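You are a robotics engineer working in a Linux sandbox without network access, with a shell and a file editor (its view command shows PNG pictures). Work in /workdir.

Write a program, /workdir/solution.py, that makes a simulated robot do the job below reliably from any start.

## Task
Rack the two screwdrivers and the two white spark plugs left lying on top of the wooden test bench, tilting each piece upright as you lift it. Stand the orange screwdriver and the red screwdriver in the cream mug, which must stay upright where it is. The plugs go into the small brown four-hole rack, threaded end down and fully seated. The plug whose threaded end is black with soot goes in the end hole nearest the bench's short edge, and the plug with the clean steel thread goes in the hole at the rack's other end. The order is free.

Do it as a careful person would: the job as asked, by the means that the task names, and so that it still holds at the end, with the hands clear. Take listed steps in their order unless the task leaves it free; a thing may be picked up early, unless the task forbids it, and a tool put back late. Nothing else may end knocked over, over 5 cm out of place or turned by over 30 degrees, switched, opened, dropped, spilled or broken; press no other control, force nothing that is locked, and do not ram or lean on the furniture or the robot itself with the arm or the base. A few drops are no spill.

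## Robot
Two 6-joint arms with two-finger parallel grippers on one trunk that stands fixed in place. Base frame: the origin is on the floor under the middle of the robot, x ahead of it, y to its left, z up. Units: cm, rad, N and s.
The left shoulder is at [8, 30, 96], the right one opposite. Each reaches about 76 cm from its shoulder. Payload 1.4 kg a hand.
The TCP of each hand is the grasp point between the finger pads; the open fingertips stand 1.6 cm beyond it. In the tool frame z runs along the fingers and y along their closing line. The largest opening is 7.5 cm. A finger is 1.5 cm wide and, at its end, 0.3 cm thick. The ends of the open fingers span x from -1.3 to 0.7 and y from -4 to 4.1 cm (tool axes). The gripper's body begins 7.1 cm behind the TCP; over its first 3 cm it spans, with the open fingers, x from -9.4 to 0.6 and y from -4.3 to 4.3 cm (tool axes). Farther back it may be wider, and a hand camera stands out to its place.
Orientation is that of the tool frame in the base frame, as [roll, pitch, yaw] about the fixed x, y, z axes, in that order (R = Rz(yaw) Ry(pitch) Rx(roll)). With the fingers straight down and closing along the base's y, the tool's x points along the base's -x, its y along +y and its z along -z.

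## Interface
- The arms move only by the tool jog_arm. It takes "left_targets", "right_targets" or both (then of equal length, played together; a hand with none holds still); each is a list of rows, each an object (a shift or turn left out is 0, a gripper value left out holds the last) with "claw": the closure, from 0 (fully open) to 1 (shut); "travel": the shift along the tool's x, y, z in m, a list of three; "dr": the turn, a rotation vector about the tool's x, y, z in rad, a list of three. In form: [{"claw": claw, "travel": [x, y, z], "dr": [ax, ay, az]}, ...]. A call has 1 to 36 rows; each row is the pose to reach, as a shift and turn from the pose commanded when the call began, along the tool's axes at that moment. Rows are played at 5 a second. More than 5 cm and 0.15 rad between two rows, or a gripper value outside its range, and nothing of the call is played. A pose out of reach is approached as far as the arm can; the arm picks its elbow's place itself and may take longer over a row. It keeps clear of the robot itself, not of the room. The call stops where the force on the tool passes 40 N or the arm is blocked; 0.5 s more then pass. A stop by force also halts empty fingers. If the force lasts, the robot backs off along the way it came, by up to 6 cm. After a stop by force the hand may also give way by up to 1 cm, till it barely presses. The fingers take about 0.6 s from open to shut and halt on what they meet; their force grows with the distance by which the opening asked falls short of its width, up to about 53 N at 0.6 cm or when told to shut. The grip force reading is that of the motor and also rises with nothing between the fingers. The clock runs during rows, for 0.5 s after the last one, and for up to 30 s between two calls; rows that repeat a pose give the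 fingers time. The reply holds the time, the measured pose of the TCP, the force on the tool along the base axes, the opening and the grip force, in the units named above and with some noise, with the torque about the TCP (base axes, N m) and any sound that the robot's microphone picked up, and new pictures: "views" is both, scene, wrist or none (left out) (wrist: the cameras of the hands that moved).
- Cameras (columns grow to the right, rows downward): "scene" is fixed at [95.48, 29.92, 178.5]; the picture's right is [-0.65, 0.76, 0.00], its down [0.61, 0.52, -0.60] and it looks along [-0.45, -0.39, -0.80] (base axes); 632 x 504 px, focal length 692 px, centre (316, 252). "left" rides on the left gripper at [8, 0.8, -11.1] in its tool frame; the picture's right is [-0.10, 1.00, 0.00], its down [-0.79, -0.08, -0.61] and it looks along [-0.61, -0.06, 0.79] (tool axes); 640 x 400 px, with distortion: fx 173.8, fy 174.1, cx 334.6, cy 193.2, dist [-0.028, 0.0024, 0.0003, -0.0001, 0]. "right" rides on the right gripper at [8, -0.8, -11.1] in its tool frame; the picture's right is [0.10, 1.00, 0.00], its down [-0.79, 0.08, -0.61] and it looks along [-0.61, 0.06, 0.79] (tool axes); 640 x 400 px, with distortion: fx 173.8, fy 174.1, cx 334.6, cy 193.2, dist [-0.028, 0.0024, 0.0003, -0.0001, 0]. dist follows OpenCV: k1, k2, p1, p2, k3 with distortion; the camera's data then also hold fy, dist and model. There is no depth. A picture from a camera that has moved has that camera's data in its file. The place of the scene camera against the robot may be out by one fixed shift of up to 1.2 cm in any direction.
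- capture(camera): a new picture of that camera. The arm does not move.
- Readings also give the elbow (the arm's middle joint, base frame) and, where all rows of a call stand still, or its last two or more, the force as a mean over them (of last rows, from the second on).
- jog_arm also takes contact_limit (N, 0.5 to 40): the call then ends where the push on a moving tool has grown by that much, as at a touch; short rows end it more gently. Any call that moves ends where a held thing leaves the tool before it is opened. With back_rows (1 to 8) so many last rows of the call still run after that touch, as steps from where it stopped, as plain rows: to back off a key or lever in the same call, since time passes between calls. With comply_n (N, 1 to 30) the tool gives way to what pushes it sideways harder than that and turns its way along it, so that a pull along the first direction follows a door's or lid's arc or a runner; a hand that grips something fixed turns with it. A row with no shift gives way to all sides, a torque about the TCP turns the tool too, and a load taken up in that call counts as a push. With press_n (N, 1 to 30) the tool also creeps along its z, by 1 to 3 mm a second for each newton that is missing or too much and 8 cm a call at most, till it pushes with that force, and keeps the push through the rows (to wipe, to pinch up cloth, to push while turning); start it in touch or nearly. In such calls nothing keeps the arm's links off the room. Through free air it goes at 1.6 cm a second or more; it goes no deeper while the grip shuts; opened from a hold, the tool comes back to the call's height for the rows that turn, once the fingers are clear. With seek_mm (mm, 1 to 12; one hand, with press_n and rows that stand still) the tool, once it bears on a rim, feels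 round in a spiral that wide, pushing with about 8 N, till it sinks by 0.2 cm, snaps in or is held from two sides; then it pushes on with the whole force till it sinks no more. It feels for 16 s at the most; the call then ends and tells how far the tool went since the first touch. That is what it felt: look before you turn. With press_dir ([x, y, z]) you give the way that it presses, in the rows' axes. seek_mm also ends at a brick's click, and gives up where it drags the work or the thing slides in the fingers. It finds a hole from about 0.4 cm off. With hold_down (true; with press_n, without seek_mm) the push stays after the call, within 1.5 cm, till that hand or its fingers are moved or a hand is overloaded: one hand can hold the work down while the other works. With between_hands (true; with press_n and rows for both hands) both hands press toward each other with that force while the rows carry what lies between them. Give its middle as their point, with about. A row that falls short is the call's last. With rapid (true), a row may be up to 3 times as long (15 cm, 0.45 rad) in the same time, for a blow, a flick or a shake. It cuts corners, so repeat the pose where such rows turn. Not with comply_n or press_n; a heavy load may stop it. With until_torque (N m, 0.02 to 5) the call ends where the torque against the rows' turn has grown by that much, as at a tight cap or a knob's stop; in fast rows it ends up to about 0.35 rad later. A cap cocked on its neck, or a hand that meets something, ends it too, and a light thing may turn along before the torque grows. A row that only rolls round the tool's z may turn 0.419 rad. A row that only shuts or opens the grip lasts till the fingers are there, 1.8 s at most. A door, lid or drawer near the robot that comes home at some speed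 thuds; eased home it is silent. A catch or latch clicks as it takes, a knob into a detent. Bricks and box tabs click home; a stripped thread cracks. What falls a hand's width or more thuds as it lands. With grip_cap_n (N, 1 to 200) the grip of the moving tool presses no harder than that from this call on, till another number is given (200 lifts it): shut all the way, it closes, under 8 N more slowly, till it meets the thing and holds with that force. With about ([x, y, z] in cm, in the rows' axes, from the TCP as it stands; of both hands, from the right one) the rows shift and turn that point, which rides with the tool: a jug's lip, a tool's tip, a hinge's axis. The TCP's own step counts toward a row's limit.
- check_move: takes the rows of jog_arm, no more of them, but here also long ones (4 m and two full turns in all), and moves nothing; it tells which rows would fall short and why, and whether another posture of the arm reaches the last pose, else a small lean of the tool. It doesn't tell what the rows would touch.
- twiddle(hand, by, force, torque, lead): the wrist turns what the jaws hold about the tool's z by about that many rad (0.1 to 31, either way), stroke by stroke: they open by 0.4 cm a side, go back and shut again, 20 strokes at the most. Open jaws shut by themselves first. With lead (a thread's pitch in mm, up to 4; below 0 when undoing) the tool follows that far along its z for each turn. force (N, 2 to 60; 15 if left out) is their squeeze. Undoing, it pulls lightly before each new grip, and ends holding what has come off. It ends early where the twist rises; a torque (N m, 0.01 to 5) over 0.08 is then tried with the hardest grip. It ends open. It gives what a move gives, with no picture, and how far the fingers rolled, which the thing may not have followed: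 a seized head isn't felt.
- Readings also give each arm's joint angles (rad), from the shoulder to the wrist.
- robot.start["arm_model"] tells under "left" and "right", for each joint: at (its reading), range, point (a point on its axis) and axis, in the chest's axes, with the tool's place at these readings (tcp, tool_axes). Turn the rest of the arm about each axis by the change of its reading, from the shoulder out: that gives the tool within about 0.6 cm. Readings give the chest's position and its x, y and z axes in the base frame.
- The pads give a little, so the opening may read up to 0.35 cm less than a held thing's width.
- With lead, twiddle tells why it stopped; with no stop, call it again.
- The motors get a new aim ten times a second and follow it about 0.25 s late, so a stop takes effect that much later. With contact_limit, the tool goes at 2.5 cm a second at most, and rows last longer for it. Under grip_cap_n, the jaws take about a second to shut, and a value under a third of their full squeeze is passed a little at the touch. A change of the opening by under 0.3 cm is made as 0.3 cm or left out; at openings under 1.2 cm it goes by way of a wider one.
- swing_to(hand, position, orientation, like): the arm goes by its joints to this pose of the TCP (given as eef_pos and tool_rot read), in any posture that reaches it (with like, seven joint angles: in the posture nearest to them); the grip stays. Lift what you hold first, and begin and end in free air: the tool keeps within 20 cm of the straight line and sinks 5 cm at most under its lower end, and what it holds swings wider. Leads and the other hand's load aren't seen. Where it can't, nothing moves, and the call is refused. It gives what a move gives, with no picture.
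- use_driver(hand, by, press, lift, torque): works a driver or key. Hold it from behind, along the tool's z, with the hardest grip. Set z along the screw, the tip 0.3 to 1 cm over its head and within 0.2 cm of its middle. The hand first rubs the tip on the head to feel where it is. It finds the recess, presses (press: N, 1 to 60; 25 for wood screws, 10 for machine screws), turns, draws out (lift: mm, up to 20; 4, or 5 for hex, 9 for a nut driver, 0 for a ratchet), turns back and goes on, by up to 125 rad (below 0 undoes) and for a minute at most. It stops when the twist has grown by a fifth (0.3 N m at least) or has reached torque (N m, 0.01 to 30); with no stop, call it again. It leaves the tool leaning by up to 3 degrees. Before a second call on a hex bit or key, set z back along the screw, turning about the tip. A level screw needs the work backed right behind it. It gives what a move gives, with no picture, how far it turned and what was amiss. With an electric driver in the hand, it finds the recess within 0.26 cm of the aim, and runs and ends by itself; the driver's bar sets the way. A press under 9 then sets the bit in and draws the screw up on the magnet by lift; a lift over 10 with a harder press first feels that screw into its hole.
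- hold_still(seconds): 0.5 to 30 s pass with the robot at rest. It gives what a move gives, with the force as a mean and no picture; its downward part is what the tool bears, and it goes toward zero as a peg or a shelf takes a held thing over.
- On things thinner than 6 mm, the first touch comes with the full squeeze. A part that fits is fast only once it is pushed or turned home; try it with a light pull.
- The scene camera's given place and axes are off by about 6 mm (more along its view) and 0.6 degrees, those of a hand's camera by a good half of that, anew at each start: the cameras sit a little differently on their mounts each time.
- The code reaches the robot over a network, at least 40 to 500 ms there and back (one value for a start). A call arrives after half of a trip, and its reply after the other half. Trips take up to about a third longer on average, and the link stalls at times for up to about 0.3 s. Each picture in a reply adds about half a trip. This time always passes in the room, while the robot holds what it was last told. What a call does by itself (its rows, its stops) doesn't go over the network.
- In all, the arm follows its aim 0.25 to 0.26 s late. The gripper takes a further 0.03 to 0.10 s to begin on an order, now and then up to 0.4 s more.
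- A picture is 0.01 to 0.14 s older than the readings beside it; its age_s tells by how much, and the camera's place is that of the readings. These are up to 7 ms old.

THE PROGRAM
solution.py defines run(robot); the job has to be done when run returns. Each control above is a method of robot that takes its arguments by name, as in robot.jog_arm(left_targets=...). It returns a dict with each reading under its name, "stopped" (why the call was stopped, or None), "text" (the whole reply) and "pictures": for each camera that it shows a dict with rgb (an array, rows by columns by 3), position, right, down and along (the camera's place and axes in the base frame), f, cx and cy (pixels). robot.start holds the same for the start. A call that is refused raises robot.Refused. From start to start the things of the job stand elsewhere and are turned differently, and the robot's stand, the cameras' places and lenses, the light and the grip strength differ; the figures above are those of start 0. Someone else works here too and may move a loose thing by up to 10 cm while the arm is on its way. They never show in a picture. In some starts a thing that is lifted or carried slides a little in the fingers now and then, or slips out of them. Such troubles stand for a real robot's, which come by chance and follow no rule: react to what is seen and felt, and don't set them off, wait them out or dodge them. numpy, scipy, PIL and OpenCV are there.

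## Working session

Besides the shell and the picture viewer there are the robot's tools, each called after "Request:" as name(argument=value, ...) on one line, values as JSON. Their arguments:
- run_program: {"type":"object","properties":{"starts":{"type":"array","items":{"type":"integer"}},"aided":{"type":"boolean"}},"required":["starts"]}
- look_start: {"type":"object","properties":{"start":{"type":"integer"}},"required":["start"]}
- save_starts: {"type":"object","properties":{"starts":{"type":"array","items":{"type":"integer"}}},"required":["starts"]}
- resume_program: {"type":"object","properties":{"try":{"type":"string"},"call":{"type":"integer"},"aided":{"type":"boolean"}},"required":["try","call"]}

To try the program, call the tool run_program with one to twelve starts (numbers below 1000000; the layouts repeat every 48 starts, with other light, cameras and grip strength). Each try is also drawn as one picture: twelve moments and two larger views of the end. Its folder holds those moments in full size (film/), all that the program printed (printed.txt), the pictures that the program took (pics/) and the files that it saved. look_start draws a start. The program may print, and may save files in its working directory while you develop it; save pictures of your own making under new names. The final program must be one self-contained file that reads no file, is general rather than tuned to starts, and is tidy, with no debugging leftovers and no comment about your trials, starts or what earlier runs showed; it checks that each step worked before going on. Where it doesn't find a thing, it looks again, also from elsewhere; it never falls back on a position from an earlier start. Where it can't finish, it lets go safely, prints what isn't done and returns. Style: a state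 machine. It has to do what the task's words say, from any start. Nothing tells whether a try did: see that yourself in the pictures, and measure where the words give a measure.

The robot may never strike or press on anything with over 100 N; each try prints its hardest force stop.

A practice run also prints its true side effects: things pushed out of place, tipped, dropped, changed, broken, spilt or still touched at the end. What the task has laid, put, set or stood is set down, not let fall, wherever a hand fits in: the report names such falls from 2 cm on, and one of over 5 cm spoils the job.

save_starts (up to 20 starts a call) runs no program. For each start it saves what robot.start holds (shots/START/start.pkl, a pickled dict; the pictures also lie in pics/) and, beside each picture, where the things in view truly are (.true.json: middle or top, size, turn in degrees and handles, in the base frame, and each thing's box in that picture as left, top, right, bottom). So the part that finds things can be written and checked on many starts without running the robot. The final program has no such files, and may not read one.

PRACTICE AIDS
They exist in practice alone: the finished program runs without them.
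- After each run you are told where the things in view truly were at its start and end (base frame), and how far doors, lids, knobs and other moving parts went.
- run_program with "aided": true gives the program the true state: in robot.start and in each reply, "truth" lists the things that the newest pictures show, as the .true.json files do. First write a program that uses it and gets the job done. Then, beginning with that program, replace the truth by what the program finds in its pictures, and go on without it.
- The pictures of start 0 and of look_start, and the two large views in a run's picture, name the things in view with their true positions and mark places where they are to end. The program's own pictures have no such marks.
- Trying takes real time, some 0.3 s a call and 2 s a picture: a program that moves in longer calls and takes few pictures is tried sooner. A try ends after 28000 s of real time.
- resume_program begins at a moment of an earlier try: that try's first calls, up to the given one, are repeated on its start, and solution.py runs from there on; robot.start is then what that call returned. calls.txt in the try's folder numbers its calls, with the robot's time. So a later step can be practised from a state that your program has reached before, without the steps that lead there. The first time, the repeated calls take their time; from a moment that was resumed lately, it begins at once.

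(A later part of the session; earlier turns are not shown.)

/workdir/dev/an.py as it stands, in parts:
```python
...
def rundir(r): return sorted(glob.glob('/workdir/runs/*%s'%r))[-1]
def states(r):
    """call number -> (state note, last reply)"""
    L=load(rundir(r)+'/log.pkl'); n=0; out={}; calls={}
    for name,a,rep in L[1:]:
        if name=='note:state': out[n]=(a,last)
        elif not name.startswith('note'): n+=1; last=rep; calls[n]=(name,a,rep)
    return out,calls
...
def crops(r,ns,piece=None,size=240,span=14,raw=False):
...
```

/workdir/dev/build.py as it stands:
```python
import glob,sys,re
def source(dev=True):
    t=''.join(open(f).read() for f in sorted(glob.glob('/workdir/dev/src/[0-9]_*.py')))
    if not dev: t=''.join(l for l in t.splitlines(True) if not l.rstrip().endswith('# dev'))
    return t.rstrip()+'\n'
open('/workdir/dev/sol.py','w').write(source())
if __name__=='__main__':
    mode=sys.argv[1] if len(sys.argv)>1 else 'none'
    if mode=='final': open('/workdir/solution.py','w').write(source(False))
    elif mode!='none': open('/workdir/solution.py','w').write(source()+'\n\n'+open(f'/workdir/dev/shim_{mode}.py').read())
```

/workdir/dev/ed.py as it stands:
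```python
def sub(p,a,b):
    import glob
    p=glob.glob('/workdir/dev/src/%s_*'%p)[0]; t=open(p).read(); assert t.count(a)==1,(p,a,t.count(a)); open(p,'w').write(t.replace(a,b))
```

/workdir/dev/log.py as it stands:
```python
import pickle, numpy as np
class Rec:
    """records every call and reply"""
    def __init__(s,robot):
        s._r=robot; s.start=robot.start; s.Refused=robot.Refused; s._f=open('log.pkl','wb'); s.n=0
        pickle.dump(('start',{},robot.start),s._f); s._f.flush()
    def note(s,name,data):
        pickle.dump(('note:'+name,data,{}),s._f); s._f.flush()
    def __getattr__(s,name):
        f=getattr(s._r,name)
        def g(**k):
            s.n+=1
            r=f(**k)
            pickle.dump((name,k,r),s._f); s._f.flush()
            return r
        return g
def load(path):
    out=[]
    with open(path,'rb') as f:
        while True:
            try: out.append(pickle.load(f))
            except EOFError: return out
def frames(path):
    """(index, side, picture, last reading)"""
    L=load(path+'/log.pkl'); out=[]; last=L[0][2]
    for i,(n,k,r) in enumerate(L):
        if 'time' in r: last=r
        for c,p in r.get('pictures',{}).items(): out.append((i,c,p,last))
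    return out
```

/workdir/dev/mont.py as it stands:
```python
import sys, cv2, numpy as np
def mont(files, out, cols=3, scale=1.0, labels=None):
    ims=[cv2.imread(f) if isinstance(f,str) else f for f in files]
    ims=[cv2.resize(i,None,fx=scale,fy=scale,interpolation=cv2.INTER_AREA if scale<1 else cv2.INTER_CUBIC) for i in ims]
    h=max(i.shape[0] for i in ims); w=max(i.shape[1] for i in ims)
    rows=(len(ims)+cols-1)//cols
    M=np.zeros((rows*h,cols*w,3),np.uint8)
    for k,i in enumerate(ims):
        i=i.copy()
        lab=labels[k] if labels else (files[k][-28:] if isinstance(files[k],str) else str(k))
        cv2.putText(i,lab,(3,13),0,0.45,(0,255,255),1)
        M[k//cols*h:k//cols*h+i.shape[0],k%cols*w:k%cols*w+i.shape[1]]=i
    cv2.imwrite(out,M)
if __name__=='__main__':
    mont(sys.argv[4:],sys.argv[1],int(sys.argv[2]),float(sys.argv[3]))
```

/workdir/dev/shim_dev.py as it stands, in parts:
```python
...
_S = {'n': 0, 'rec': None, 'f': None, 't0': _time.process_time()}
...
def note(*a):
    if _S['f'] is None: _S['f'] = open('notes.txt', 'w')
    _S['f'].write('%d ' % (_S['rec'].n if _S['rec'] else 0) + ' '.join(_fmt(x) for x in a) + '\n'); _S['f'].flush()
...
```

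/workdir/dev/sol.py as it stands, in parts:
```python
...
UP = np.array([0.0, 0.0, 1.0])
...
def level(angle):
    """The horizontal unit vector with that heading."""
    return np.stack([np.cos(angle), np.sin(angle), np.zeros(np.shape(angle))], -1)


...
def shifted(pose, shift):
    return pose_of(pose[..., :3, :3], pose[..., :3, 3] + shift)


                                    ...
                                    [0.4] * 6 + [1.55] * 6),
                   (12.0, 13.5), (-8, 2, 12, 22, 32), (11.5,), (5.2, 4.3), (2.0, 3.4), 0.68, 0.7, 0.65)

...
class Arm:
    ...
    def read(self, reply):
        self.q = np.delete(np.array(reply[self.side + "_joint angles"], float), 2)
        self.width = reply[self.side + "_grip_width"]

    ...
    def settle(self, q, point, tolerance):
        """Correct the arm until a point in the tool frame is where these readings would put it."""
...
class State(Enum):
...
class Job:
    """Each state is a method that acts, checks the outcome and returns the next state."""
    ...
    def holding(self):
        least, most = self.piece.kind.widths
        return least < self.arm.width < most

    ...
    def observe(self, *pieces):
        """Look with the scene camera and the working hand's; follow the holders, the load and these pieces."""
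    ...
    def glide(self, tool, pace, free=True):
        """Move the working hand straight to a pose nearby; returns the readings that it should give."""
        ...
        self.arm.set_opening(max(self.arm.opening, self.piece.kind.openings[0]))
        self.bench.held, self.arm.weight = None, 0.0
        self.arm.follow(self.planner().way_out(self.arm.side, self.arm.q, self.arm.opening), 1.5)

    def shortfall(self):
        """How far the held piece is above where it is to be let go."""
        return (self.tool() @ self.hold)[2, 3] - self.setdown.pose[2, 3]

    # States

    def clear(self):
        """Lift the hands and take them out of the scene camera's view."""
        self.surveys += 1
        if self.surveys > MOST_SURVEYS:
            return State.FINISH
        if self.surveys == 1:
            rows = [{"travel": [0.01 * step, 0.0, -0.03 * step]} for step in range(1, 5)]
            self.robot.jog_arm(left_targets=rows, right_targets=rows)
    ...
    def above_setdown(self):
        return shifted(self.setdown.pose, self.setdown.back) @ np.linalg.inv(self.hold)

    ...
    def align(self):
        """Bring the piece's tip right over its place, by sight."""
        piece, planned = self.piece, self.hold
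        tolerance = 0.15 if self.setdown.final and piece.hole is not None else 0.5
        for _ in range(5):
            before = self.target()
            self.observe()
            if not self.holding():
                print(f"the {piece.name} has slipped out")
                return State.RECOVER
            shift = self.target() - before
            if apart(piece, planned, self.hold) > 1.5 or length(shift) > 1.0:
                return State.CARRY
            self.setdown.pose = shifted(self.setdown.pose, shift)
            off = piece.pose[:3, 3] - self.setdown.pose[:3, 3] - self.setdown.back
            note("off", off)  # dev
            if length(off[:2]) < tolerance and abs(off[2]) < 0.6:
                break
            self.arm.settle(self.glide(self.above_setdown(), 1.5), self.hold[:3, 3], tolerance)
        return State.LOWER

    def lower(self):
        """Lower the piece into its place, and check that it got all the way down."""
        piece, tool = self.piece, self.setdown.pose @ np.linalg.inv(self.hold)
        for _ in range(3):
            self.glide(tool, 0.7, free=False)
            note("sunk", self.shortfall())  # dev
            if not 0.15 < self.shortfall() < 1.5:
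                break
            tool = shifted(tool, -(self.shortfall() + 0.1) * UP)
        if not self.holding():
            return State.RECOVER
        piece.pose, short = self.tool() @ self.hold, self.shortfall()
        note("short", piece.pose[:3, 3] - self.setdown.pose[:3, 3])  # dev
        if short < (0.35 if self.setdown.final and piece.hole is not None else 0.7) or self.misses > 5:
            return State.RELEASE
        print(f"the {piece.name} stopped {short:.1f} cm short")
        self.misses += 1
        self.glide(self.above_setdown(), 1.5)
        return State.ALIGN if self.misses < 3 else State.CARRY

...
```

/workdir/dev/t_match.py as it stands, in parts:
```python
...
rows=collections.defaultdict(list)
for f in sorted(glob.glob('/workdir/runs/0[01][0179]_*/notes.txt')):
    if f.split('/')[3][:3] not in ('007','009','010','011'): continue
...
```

View /workdir/dev/m1.png

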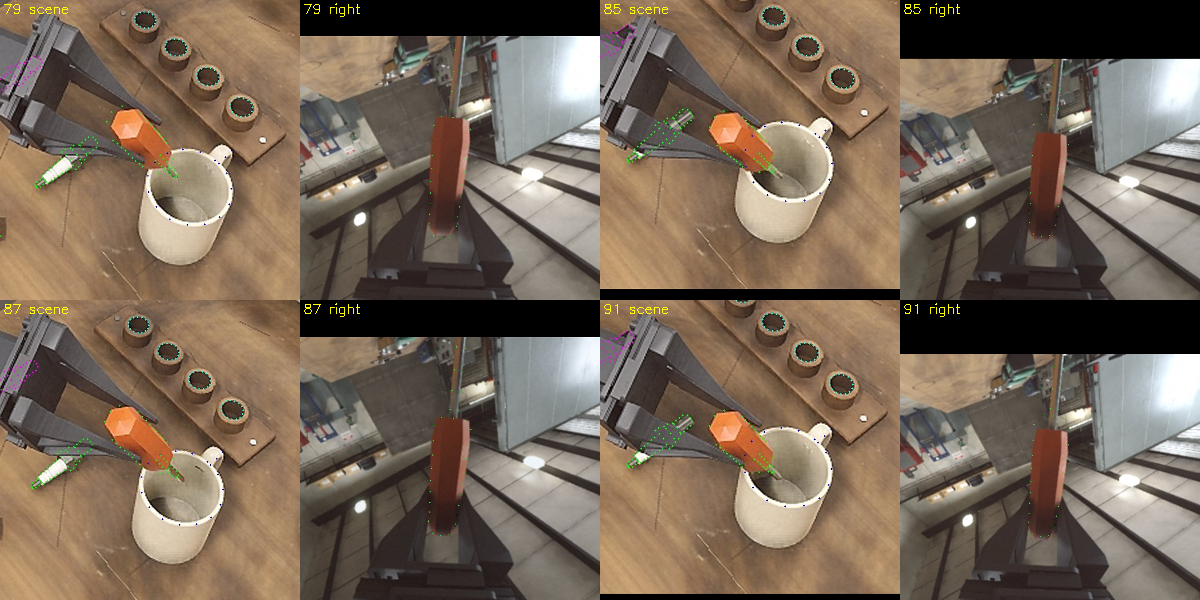

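```bash
cd /workdir/dev; cat > /tmp/e.py <<'E'
import sys; sys.path.insert(0,'/workdir/dev')
from ed import sub
sub(4,"(2.0, 3.4), 0.68, 0.7, 0.65)","(2.0, 3.4), 0.68, 1.0, 0.65)")
sub(7,'''        """Lower the piece into its place, and check that it got all the way down."""
        piece, tool = self.piece, self.setdown.pose @ np.linalg.inv(self.hold)
        for _ in range(3):
            self.glide(tool, 0.7, free=False)
            note("sunk", self.shortfall())  # dev
            if not 0.15 < self.shortfall() < 1.5:
                break
            tool = shifted(tool, -(self.shortfall() + 0.1) * UP)
        if not self.holding():
''','''        """Lower the piece into its place, and check that it got all the way down."""
        piece = self.piece
        self.descend()
        if not self.holding():
''')
sub(7,'''    # States
''','''    def descend(self):
        """Come down in stages, each correcting the last; a plug caught on its shoulder is worked around."""
        stages = [share * self.setdown.back for share in (0.7, 0.35, 0.0, 0.0)]
        stages += list(0.3 * level(2.4 * np.arange(5 if self.seating() else 1)))
        correction = np.zeros(3)
        for stage in stages:
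            goal = shifted(self.setdown.pose, stage)
            self.glide(shifted(goal, correction) @ np.linalg.inv(self.hold), 0.7, free=False)
            error = (goal - self.tool() @ self.hold)[:3, 3]
            note("sunk", stage, -error)  # dev
            if error[2] < -1.8 or self.shortfall() < 0.15:
                return
            correction = np.clip(correction + 0.8 * error, [-1.0, -1.0, -0.6], [1.0, 1.0, 0.3])

    # States
''')
sub(7,'''    def shortfall(self):''','''    def seating(self):
        """Whether a plug is on its way into its hole."""
        return self.setdown.final and self.piece.hole is not None

    def shortfall(self):''')
sub(7,"tolerance = 0.15 if self.setdown.final and piece.hole is not None else 0.5","tolerance = 0.2 if self.seating() else 0.5")
sub(7,"(0.35 if self.setdown.final and piece.hole is not None else 0.7)","(0.3 if self.seating() else 0.7)")
E
python /tmp/e.py; cat > shim_ins.py <<'E'
exec(open('/workdir/dev/shim_dev.py').read())
class Job2(Job):
    def choose(self):
        for p in self.bench.pieces[:2]: p.tries = 99
        return Job.choose(self)
    def make_room(self, planner): return State.FINISH
    def lower(self):
        if self.seating() and not getattr(self.piece, 'tested', 0):
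            self.piece.tested = 1
            rng = np.random.default_rng(1); seat = self.setdown.pose
            for k in range(14):
                b = (0.0 if k < 5 else 0.3 if k < 10 else 0.45) * level(rng.uniform(0, 6.28))
                self.setdown.pose = shifted(seat, b)
                self.glide(shifted(self.above_setdown(), rng.normal(size=3) * [0.7, 0.7, 0] + rng.uniform(0, 2) * UP), 1.5)
                self.arm.settle(self.glide(self.above_setdown(), 1.5), self.hold[:3, 3], 0.2)
                note('TEST', b)
                self.descend()
                note('END', self.shortfall())
                self.glide(self.above_setdown(), 1.5)
                if k % 3 == 2: self.observe()
            self.setdown.pose = seat
            return State.ALIGN
        return Job.lower(self)
def run(robot):
    _S['rec'] = _Rec(robot)
    try: Job2(_S['rec']).run()
    except Exception: print(_tb.format_exc()[-900:])
E
python build.py ins
```

```text
(no output)
```

Request:
run_program(starts=[13,15], aided=true)

```text
start 13: the program ran to its end; ended at 754 s after 400 calls; force stops 0; side effects: none; picture: runs/012_start13/film.png
truly, at the start (base frame, cm): spare spark plug middle [62.0, -1.0, 87.0], turned 1.0 degrees; fourth plug rack hole top [69.5, 17.0, 87.2], turned 0.0 degrees; short screwdriver middle [54.6, -6.5, 87.3], turned 88.0 degrees; mug middle [73.9, 4.9, 90.7], turned 100.0 degrees; short screwdriver middle [58.7, -18.0, 87.3], turned 147.0 degrees; fouled spark plug middle [50.0, 0.9, 87.0], turned 0.0 degrees; first plug rack hole top [54.5, 17.0, 87.2], turned 0.0 degrees; plug tester blast button middle [56.0, 37.2, 91.2], slid to -0.0 (shut 0.0, open 0.5); plug tester power switch middle [64.0, 35.9,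 90.0], turned to -0.0 degrees (shut 0.0, open 50.0); plug tester spark button middle [72.0, 37.2, 91.2], slid to -0.0 (shut 0.0, open 0.5); hitch ball middle [77.0, 28.0, 91.4], turned 0.0 degrees
truly, at the end (base frame, cm): spare spark plug middle [69.3, 17.0, 91.3], turned 115.0 degrees; fourth plug rack hole top [69.5, 17.0, 87.2], turned 0.0 degrees; short screwdriver middle [54.6, -6.5, 87.3], turned 87.0 degrees; mug middle [73.9, 4.9, 90.7], turned 100.0 degrees; short screwdriver middle [58.7, -18.0, 87.3], turned 147.0 degrees; fouled spark plug middle [54.7, 17.1, 91.3], turned 137.0 degrees; first plug rack hole top [54.5, 17.0, 87.2], turned 0.0 degrees; plug tester blast button middle [56.0, 37.2, 91.2], slid to -0.0 (shut 0.0, open 0.5); plug tester power switch middle [64.0, 35.9, 90.0], turned to -0.0 degrees (shut 0.0, open 50.0)
truly, parts that move: plug tester blast button slides from 0 (shut) to 5 (open) mm: -0 at the start, -0 to -0 on the way, -0 at the end; plug tester power switch turns from 0 (shut) to 50 (open) degrees: -0 at the start, -0 to -0 on the way, -0 at the end; plug tester spark button slides from 0 (shut) to 5 (open) mm: -0 at the start, -0 to -0 on the way, -0 at the end; test bench spark plug drawer slides from 0 (shut) to 359 (open) mm: 0 at the start, 0 to 0 on the way, 0 at the end; lamp tester power switch turns from 0 (shut) to 50 (open) degrees: -0 at the start, -0 to -0 on the way, -0 at the end; lamp tester circuit dial turns from 0 (shut) to 135 (open) degrees: 0 at the start, 0 to 0 on the way, 0 at the end
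Not done: orange screwdriver, red screwdriver

start 15: the program ran to its end; ended at 758 s after 401 calls; force stops 0; side effects: none; picture: runs/012_start15/film.png
truly, at the start (base frame, cm): spare spark plug middle [57.0, -1.0, 87.0], turned 1.0 degrees; fourth plug rack hole top [64.5, 17.0, 87.2], turned 0.0 degrees; short screwdriver middle [49.6, -6.5, 87.3], turned 88.0 degrees; mug middle [67.1, 7.1, 90.7], turned 69.0 degrees; short screwdriver middle [60.9, -18.2, 87.3], turned -61.0 degrees; fouled spark plug middle [45.0, 0.9, 87.0], turned 0.0 degrees; first plug rack hole top [49.5, 17.0, 87.2], turned 0.0 degrees; plug tester blast button middle [51.0, 37.2, 91.2], slid to -0.0 (shut 0.0, open 0.5); plug tester power switch middle [59.0, 35.9, 90.0], turned to -0.0 degrees (shut 0.0, open 50.0); plug tester spark button middle [67.0, 37.2, 91.2], slid to -0.0 (shut 0.0, open 0.5); hitch ball middle [72.0, 28.0, 91.4], turned 0.0 degrees; test bench spark plug drawer middle [70.0, -3.7, 73.8], slid to 0.0 (shut 0.0, open 35.9)
truly, at the end (base frame, cm): spare spark plug middle [64.3, 17.0, 91.3], turned 46.0 degrees; fourth plug rack hole top [64.5, 17.0, 87.2], turned 0.0 degrees; short screwdriver middle [49.6, -6.5, 87.3], turned 88.0 degrees; mug middle [67.1, 7.1, 90.7], turned 69.0 degrees; short screwdriver middle [60.9, -18.2, 87.3], turned -61.0 degrees; fouled spark plug middle [49.3, 17.0, 91.3], turned 98.0 degrees; first plug rack hole top [49.5, 17.0, 87.2], turned 0.0 degrees; plug tester blast button middle [51.0, 37.2, 91.2], slid to -0.0 (shut 0.0, open 0.5); plug tester power switch middle [59.0, 35.9, 90.0], turned to -0.0 degrees (shut 0.0, open 50.0); plug tester spark button middle [67.0, 37.2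, 91.2], slid to -0.0 (shut 0.0, open 0.5)
truly, parts that move: plug tester blast button slides from 0 (shut) to 5 (open) mm: -0 at the start, -0 to -0 on the way, -0 at the end; plug tester power switch turns from 0 (shut) to 50 (open) degrees: -0 at the start, -0 to -0 on the way, -0 at the end; plug tester spark button slides from 0 (shut) to 5 (open) mm: -0 at the start, -0 to -0 on the way, -0 at the end; test bench spark plug drawer slides from 0 (shut) to 359 (open) mm: 0 at the start, 0 to 0 on the way, 0 at the end; test bench lamp drawer slides from 0 (shut) to 359 (open) mm: 0 at the start, 0 to 0 on the way, 0 at the end; lamp tester circuit dial turns from 0 (shut) to 135 (open) degrees: 0 at the start, 0 to 0 on the way, 0 at the end; lamp tester power switch turns from 0 (shut) to 50 (open) degrees: -0 at the start, -0 to -0 on the way, -0 at the end
Not done: orange screwdriver, red screwdriver
```

```bash
cd /workdir/dev; cat > t_ins2.py <<'E'
from an import *
import re
for r in sys.argv[1:]:
    S,C=states(r); N=open(rundir(r)+'/notes.txt').read().splitlines()
    holes={}
    for n,(nm,a,rep) in C.items():
        for t in rep.get('truth',[]):
            if 'hole' in t['name']: holes[t['name'][:5]]=np.array(t['top'])
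    for i,l in enumerate(N):
        m=re.match(r'(\d+) STATE \w+ (\w+) plug (\w+)',l)
        if m: who=m[2]; side=m[3]
        if ' TEST ' in l:
            n=int(l.split()[0]); key={'clean':'spare','sooty':'fouled'}[who]; h=holes['fourt' if who=='clean' else 'first']
            e=[x for x in N[i+1:] if ' END ' in x][0]; end=int(e.split()[0]); out=[]
            for k in range(n,end+1):
                t=[t for t in C[k][2].get('truth',[]) if key in t['name'] and 'centre' in t]
                if t: out.append('%.1f,%.1f,%.1f'%tuple(np.array(t[0]['centre'])-h-[0,0,4.1]+1e-3))
            print(who[:2],side[0],'b%.1f,%.1f'%tuple(map(float,l.split('[')[1].split()[:2])),'|',' '.join(out).replace('-0.0','0').replace('0.0','0').replace('0.','.'),'t%d'%(t[0]['tilt'] if t else -1),e.split()[-1])
E
python t_ins2.py 012_start13 012_start15
```

```text
cl l b-0.0,-0.0 | .1,.3,3.8 -.1,.4,2.2 0,.3,1.9 .2,.2,.4 .2,.2,0 t1 0.05
cl l b-0.0,0.0 | 0,.2,3.9 0,.2,2.5 0,.2,1.6 0,.2,0 t0 0.07
cl l b0.0,-0.0 | 0,.2,3.9 .1,.1,2.8 0,.1,1.3 .1,.1,0 t0 0.00
cl l b-0.0,0.0 | -.1,.1,3.8 .1,0,2.8 -.2,.1,1.2 .2,0,.1 t0 0.13
cl l b-0.0,-0.0 | .1,.1,3.6 0,.1,2.9 -.2,.2,.8 0,.2,0 t1 -0.04
cl l b-0.1,-0.3 | -.2,-.5,3.9 -.1,-.4,2.7 -.1,-.4,1.8 .1,-.3,.5 0,-.2,0 t1 -0.09
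cl l b-0.3,-0.0 | -.4,-.2,3.7 -.4,-.2,2.9 -.4,0,1.2 -.2,0,.3 -.2,0,.1 t2 0.11
cl l b0.3,-0.1 | .2,-.1,3.8 .2,-.1,2.6 .2,-.2,1.5 .2,-.1,.1 t2 0.05
cl l b-0.2,-0.2 | -.3,-.3,3.9 -.3,-.3,2.7 -.2,-.3,1.5 0,-.3,.5 0,-.3,.5 .1,-.3,.5 -.3,-.1,.4 -.3,-.1,.3 -.3,0,.2 -.4,0,.3 t3 0.34
cl l b-0.3,-0.0 | -.4,.1,3.9 -.2,0,2.7 -.4,.1,1.4 -.2,.1,0 t1 -0.04
cl l b-0.2,-0.4 | -.3,-.6,3.8 -.3,-.5,2.5 -.3,-.4,1.6 .2,-.5,.5 -.1,-.3,.5 -.2,-.2,0 t0 -0.00
cl l b0.4,0.2 | .4,.4,3.8 .3,.4,2.6 .4,.4,1.6 .5,.3,.5 .5,.3,.5 .5,.3,.5 .2,.2,.4 .2,0,0 t1 -0.03
cl l b-0.1,0.4 | -.1,.6,3.9 -.1,.6,2.9 0,.6,1.5 .1,.5,.5 0,.6,.5 0,.6,.5 -.2,.6,.5 -.2,.5,.5 -.1,.5,.5 -.2,.5,.5 t1 0.49
cl l b-0.1,0.4 | -.3,.5,4.2 -.1,.5,2.8 -.1,.5,1.6 .2,.4,.5 .1,.4,.5 .2,.4,.5 -.1,.3,.5 -.2,.3,.4 -.2,.2,.3 -.3,.2,.2 t2 0.30
so r b-0.0,-0.0 | 1.5,.4,4.8 1.5,.4,3.5 1.6,.5,2.2 1.6,.5,.6 t71 -0.15
so r b-0.0,0.0 | 1.2,.6,4.6 1.2,.6,3.7 1.4,.6,2.0 1.3,.6,.3 t71 -0.45
so r b0.0,-0.0 | 1.5,.4,4.9 1.6,.5,3.5 1.6,.5,2.6 1.5,.5,.4 t72 -0.37
so r b-0.0,0.0 | 1.5,.4,5.1 1.3,.3,3.6 1.5,.5,2.1 1.3,.4,1.1 t72 0.13
so r b-0.0,-0.0 | 1.2,.5,5.0 1.3,.5,3.8 1.2,.4,2.3 1.3,.5,1.2 t72 0.13
so r b-0.1,-0.3 | 1.1,.3,4.8 1.0,.2,3.5 1.2,.4,2.6 1.0,.2,.7 t69 -0.31
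so r b-0.3,-0.0 | .7,.1,4.9 .8,.2,4.0 .6,.1,2.4 .7,.1,.8 t68 -0.32
so r b0.3,-0.1 | 1.2,.1,4.8 1.3,.2,4.1 1.3,.2,2.6 1.1,0,.7 t68 -0.29
so r b-0.2,-0.2 | .5,.3,5.1 .5,.2,3.9 .5,.2,2.1 .5,.2,.8 t67 -0.35
so r b-0.3,-0.0 | .7,.6,4.8 .8,.6,3.8 .8,.5,2.5 .9,.4,1.1 t67 -0.08
so r b-0.2,-0.4 | 1.4,-.1,5.1 1.2,-.3,3.4 1.3,.1,3.2 1.2,-.1,1.0 t67 -0.01
so r b0.4,0.2 | 1.5,.7,4.9 1.6,.8,4.2 1.4,.6,2.1 1.5,.6,.9 t63 -0.03
so r b-0.1,0.4 | .2,.7,5.1 .2,.7,3.8 .2,.5,2.7 .1,.6,.9 t63 -0.29
so r b-0.1,0.4 | 0,.7,5.1 0,.9,4.1 -.1,.6,2.5 0,.8,.5 t63 -0.65
cl l b-0.0,-0.0 | -.2,.2,3.8 -.2,.2,2.9 -.2,.2,1.3 -.2,.2,.1 t1 0.13
cl l b-0.0,0.0 | -.3,.4,3.9 -.2,.4,3.2 -.2,.3,.8 -.1,.3,.2 0,.3,0 t1 -0.04
cl l b0.0,-0.0 | -.4,.2,3.6 -.1,.1,3.3 -.3,.2,1.1 -.3,.2,.1 t1 0.11
cl l b-0.0,0.0 | -.2,.1,4.3 -.2,.1,3.1 -.2,.1,1.4 -.2,.1,.1 t1 0.09
cl l b-0.0,-0.0 | -.2,.3,4.0 -.1,.3,3.0 -.3,.4,1.2 -.1,.3,.2 -.1,.3,.1 t1 0.12
cl l b-0.1,-0.3 | -.5,-.2,4.0 -.3,-.3,3.2 -.3,-.3,1.2 0,-.3,.5 .1,-.4,.5 .2,-.4,.5 -.4,.1,.1 t3 0.01
cl l b-0.3,-0.0 | -.6,0,3.9 -.5,0,3.2 -.5,0,1.0 -.3,-.1,.3 -.3,-.1,0 t1 0.02
cl l b0.3,-0.1 | -.2,-.1,3.6 0,-.2,3.4 -.1,-.1,1.2 .1,-.2,0 t1 0.01
cl l b-0.2,-0.2 | -.6,-.2,3.9 -.4,-.3,2.9 -.3,-.3,2.0 -.1,-.3,.5 -.2,-.3,.5 -.2,-.3,.5 -.4,0,.2 -.4,0,.2 -.4,0,.2 t2 0.10
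cl l b-0.3,-0.0 | -.5,0,4.0 -.5,0,3.0 -.6,0,1.3 -.3,0,.2 -.3,0,0 t1 -0.02
cl l b-0.2,-0.4 | -.5,-.5,3.9 -.4,-.5,3.1 .1,-.6,2.4 .3,-.5,2.4 t5 2.31
cl l b0.4,0.2 | .2,.4,3.9 .3,.4,3.3 .2,.3,1.0 .4,.2,.5 .4,.2,.5 .4,.2,.5 -.2,.3,.3 0,.3,0 t1 0.04
cl l b-0.1,0.4 | .1,.7,4.2 .1,.8,3.0 .6,.6,2.4 .9,.6,2.4 t4 2.22
cl l b-0.1,0.4 | .1,.7,4.0 0,.7,2.9 .5,.6,2.4 1.2,.5,2.4 t3 2.23
so r b-0.0,-0.0 | .1,.2,3.6 .1,.1,2.5 .1,.1,1.3 .1,.1,.1 t1 0.14
so r b-0.0,0.0 | -.1,.3,3.6 -.1,.3,2.5 0,.3,1.3 .1,.4,.5 .1,.4,.5 .1,.4,.5 -.2,-.2,0 -.2,-.2,0 t1 0.12
so r b0.0,-0.0 | .1,.1,3.8 0,0,2.2 .2,.2,1.6 .4,.3,.5 .2,.2,.5 .3,.2,.5 -.2,-.2,0 -.2,-.1,0 t0 0.13
so r b-0.0,0.0 | .1,.4,4.1 0,.3,2.8 -.1,.2,1.5 0,.3,0 t0 -0.00
so r b-0.0,-0.0 | 0,.3,3.7 0,.1,2.4 0,.2,1.8 .1,.3,.1 .1,.3,0 t0 0.14
so r b-0.1,-0.3 | -.1,.1,3.9 -.1,0,3.0 -.1,0,1.4 -.1,0,0 t0 0.08
so r b-0.3,-0.0 | -.3,.1,3.9 -.4,.1,2.8 -.3,.1,1.7 -.2,.4,.5 .1,.5,.5 -.2,.2,.5 -.3,-.1,0 t1 0.01
so r b0.3,-0.1 | .4,-.1,3.9 .3,-.2,2.5 .4,0,1.8 .5,.1,.5 .5,.1,.5 .5,.1,.5 .4,.1,.5 -.1,-.3,0 t1 0.02
so r b-0.2,-0.2 | -.3,.1,4.1 -.3,.1,2.8 -.2,.1,1.5 -.2,-.1,.1 t1 0.04
so r b-0.3,-0.0 | -.2,0,3.7 -.2,0,2.7 -.2,.1,1.6 -.2,.1,0 t0 0.01
so r b-0.2,-0.4 | -.1,-.4,4.1 -.1,-.4,2.6 0,-.3,1.4 0,-.3,.2 t0 0.13
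so r b0.4,0.2 | .3,.5,3.7 .3,.5,2.8 .8,1.0,2.4 .6,.8,2.4 t4 2.36
so r b-0.1,0.4 | .2,.4,3.9 .1,.3,2.7 .2,.4,1.1 .2,.5,.5 .2,.5,.5 .2,.5,.5 .2,.5,.5 -.1,.4,.5 0,.5,.5 0,.5,.5 t1 0.62
so r b-0.1,0.4 | 0,.6,4.0 0,.6,2.6 .3,.7,2.4 .7,.7,2.4 t9 2.29
```

```bash
cd /workdir/dev; grep -E "^[0-9]+ (grasp|width|setdown|short|held|off|STATE (recover|search))" ../runs/012_start13/notes.txt | awk '$1>195' | cut -c1-130; cat > /tmp/a.py <<'E'
import sys; sys.path.insert(0,'/workdir/dev')
from an import *
S,C=states('012_start13')
for n in sorted(C):
    if 205<=n<=228: print(n,C[n][0],C[n][2].get('right_grip_width'),C[n][2].get('right_grip_force'),[(t['centre'],t['tilt']) for t in C[n][2].get('truth',[]) if 'fouled' in t['name']])
E
python /tmp/a.py | cut -c1-100
```

```text
210 held [-0.17  0.05  0.04] 0.17
210 off [-0.03  0.47 -0.13]
213 held [-0.05  0.01  0.03] 0.15
213 off [ 0.04  0.15 -0.08]
216 short [-0.12 -0.28 -0.12]
223 grasp sooty plug right 7.22 [ 0.9   0.   -0.44] [-0.9   0.    5.87] 3.00
231 width 1.13
233 held [ 0.04  0.   -0.2 ] 0.21
233 setdown True 0.00 [53.98 17.56 87.2 ] [0. 0. 1.]
236 held [-0.81  0.01  0.5 ] 0.95
236 off [-0.66 -0.27  4.16]
238 held [ 0.57 -0.08 -2.05] 2.13
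238 setdown True 0.00 [53.98 17.56 87.2 ] [0. 0. 1.]
240 held [1.37 0.03 0.75] 1.63
240 setdown True 0.00 [53.98 17.56 87.2 ] [0. 0. 1.]
242 held [ 0.95  0.04 -0.47] 1.05
242 off [0.87 0.46 2.27]
245 held [-0.85  0.01  0.09] 0.96
245 off [-0.8  -0.29  0.11]
249 held [-0.09 -0.04  0.48] 0.50
249 off [-0.18  0.04  0.46]
272 held [ 0.15 -0.01 -0.33] 0.40
293 held [ 0.55  0.02 -0.07] 0.54
315 held [-0.35 -0.01 -0.01] 0.40
338 held [ 0.8   0.01 -0.26] 0.96
354 held [-0.8   0.05  0.37] 0.96
354 off [-0.98  0.31  0.14]
357 held [-0.3   0.04  0.17] 0.34
357 off [ 0.07  0.06 -0.09]
360 short [ 0.13 -0.12 -0.14]
367 grasp sooty plug left 0.00 [ 0.9  -0.   -0.44] [-0.76  0.    6.41] 3.80
374 width 1.13
376 held [0.07 0.05 0.22] 0.23
376 setdown True 0.00 [53.98 17.56 87.2 ] [0. 0. 1.]
379 held [ 0.   -0.05  0.33] 0.39
379 off [-0.01  0.14  2.45]
384 held [-0.03 -0.03  0.09] 0.11
384 off [ 0.09  0.06 -0.22]
387 short [ 0.09 -0.06  0.04]
395 STATE search sooty plug left
205 jog_arm 3.85 0.1 [([50.0, 0.9, 87.0], 90)]
206 jog_arm 3.85 0.1 [([50.0, 0.9, 87.0], 90)]
207 jog_arm 3.85 0.0 [([50.0, 0.9, 87.0], 90)]
208 jog_arm 3.85 0.1 [([50.0, 0.9, 87.0], 90)]
209 jog_arm 3.85 0.1 [([50.0, 0.9, 87.0], 90)]
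210 jog_arm 3.85 0.1 [([50.0, 0.9, 87.0], 90)]
211 jog_arm 3.85 0.0 [([50.0, 0.9, 87.0], 90)]
212 jog_arm 3.85 0.1 [([50.0, 0.9, 87.0], 90)]
213 jog_arm 3.85 0.0 [([50.0, 0.9, 87.0], 90)]
214 jog_arm 3.85 0.1 [([50.0, 0.9, 87.0], 90)]
215 jog_arm 3.85 0.0 [([50.0, 0.9, 87.0], 90)]
216 jog_arm 3.85 0.1 [([50.0, 0.9, 87.0], 90)]
217 jog_arm 3.85 0.0 [([50.0, 0.9, 87.0], 90)]
218 jog_arm 3.85 0.1 [([50.0, 0.9, 87.0], 90)]
219 jog_arm 3.85 0.1 [([50.0, 0.9, 87.0], 90)]
220 jog_arm 3.85 0.2 [([50.0, 0.9, 87.0], 90)]
221 jog_arm 3.85 0.0 [([50.0, 0.9, 87.0], 90)]
222 swing_to 3.85 0.0 [([50.0, 0.9, 87.0], 90)]
223 jog_arm 3.85 0.1 [([50.0, 0.9, 87.0], 90)]
224 jog_arm 3.05 0.0 [([50.0, 0.9, 87.0], 90)]
225 jog_arm 3.05 0.0 [([50.0, 0.9, 87.0], 90)]
226 jog_arm 3.05 0.0 [([50.0, 0.9, 87.0], 90)]
227 jog_arm 3.05 0.0 [([50.0, 0.9, 87.0], 90)]
228 jog_arm 3.05 0.1 [([50.0, 0.9, 87.0], 90)]
```

```bash
cd /workdir/dev; cat > /tmp/a.py <<'E'
import sys; sys.path.insert(0,'/workdir/dev')
from an import *
S,C=states('012_start13')
for n in sorted(C):
    if 229<=n<=243: print(n,C[n][0],C[n][2].get('right_grip_width'),C[n][2].get('right_grip_force'),[(t['centre'],t['tilt']) for t in C[n][2].get('truth',[]) if 'fouled' in t['name']])
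ims,lab=crops('012_start13',[233,236,238,245],'sooty',300,16)
mont(ims,'m1.png',4,1,lab)
E
python /tmp/a.py | cut -c1-100; awk '$1>=360 && $1<=366' ../runs/012_start13/notes.txt | cut -c1-200 | head -8
```

```text
229 jog_arm 3.05 0.0 [([50.0, 0.9, 87.0], 90)]
230 jog_arm 3.05 0.1 [([50.0, 0.9, 87.0], 90)]
231 jog_arm 1.13 58.3 [([50.0, 0.9, 87.0], 90)]
232 jog_arm 1.13 57.8 [([49.7, 0.8, 91.3], 90)]
233 jog_arm 1.13 57.4 [([49.7, 0.8, 91.3], 90)]
234 jog_arm 0.95 58.0 [([56.6, 17.4, 101.8], 79)]
235 jog_arm 0.95 58.0 [([56.8, 18.0, 99.1], 75)]
236 jog_arm 0.95 58.1 [([56.8, 18.0, 99.1], 75)]
237 jog_arm 0.95 58.3 [([57.5, 18.5, 95.0], 73)]
238 jog_arm 0.95 57.8 [([57.5, 18.5, 95.0], 73)]
239 jog_arm 0.95 58.1 [([56.7, 18.6, 100.1], 75)]
240 jog_arm 0.95 58.3 [([56.7, 18.6, 100.0], 75)]
241 jog_arm 0.95 57.6 [([55.7, 17.5, 98.9], 75)]
242 jog_arm 0.95 57.8 [([55.7, 17.5, 98.9], 75)]
243 jog_arm 0.95 58.1 [([55.1, 17.2, 97.1], 73)]
360 sunk [0. 0. 0.] [ 0.13 -0.12 -0.14]
360 short [ 0.13 -0.12 -0.14]
360 STATE release sooty plug right
364 bench True [0.74 21.12] [-0.11  0.01 -0.05] [ 0.08 -0.06 -0.06]
364 mug [73.82  3.64 95.5 ] [0.70 0.10 0.80]
364 2 [[[68.90 17.70 87.40] 0.99] [[53.50 18.00 87.10] 0.42] [[52.70 29.80 87.00] 1.28] [[56.80 -18.60 87.00] 0.60] [[45.70 20.80 87.00] 0.52] [[79.40 28.00 87.00] 0.53] [[52.90 -27.70 87.00] 0.49] [[
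364 shades [None -1.06]
364 cpu 64.51 [[ora [45.7 -5.6 87.3] False] [red [ 53.7 -24.5  87.3] False] [cle [68.9 17.7 87.4] True] [soo [52.7 29.8 87. ] False]]
```

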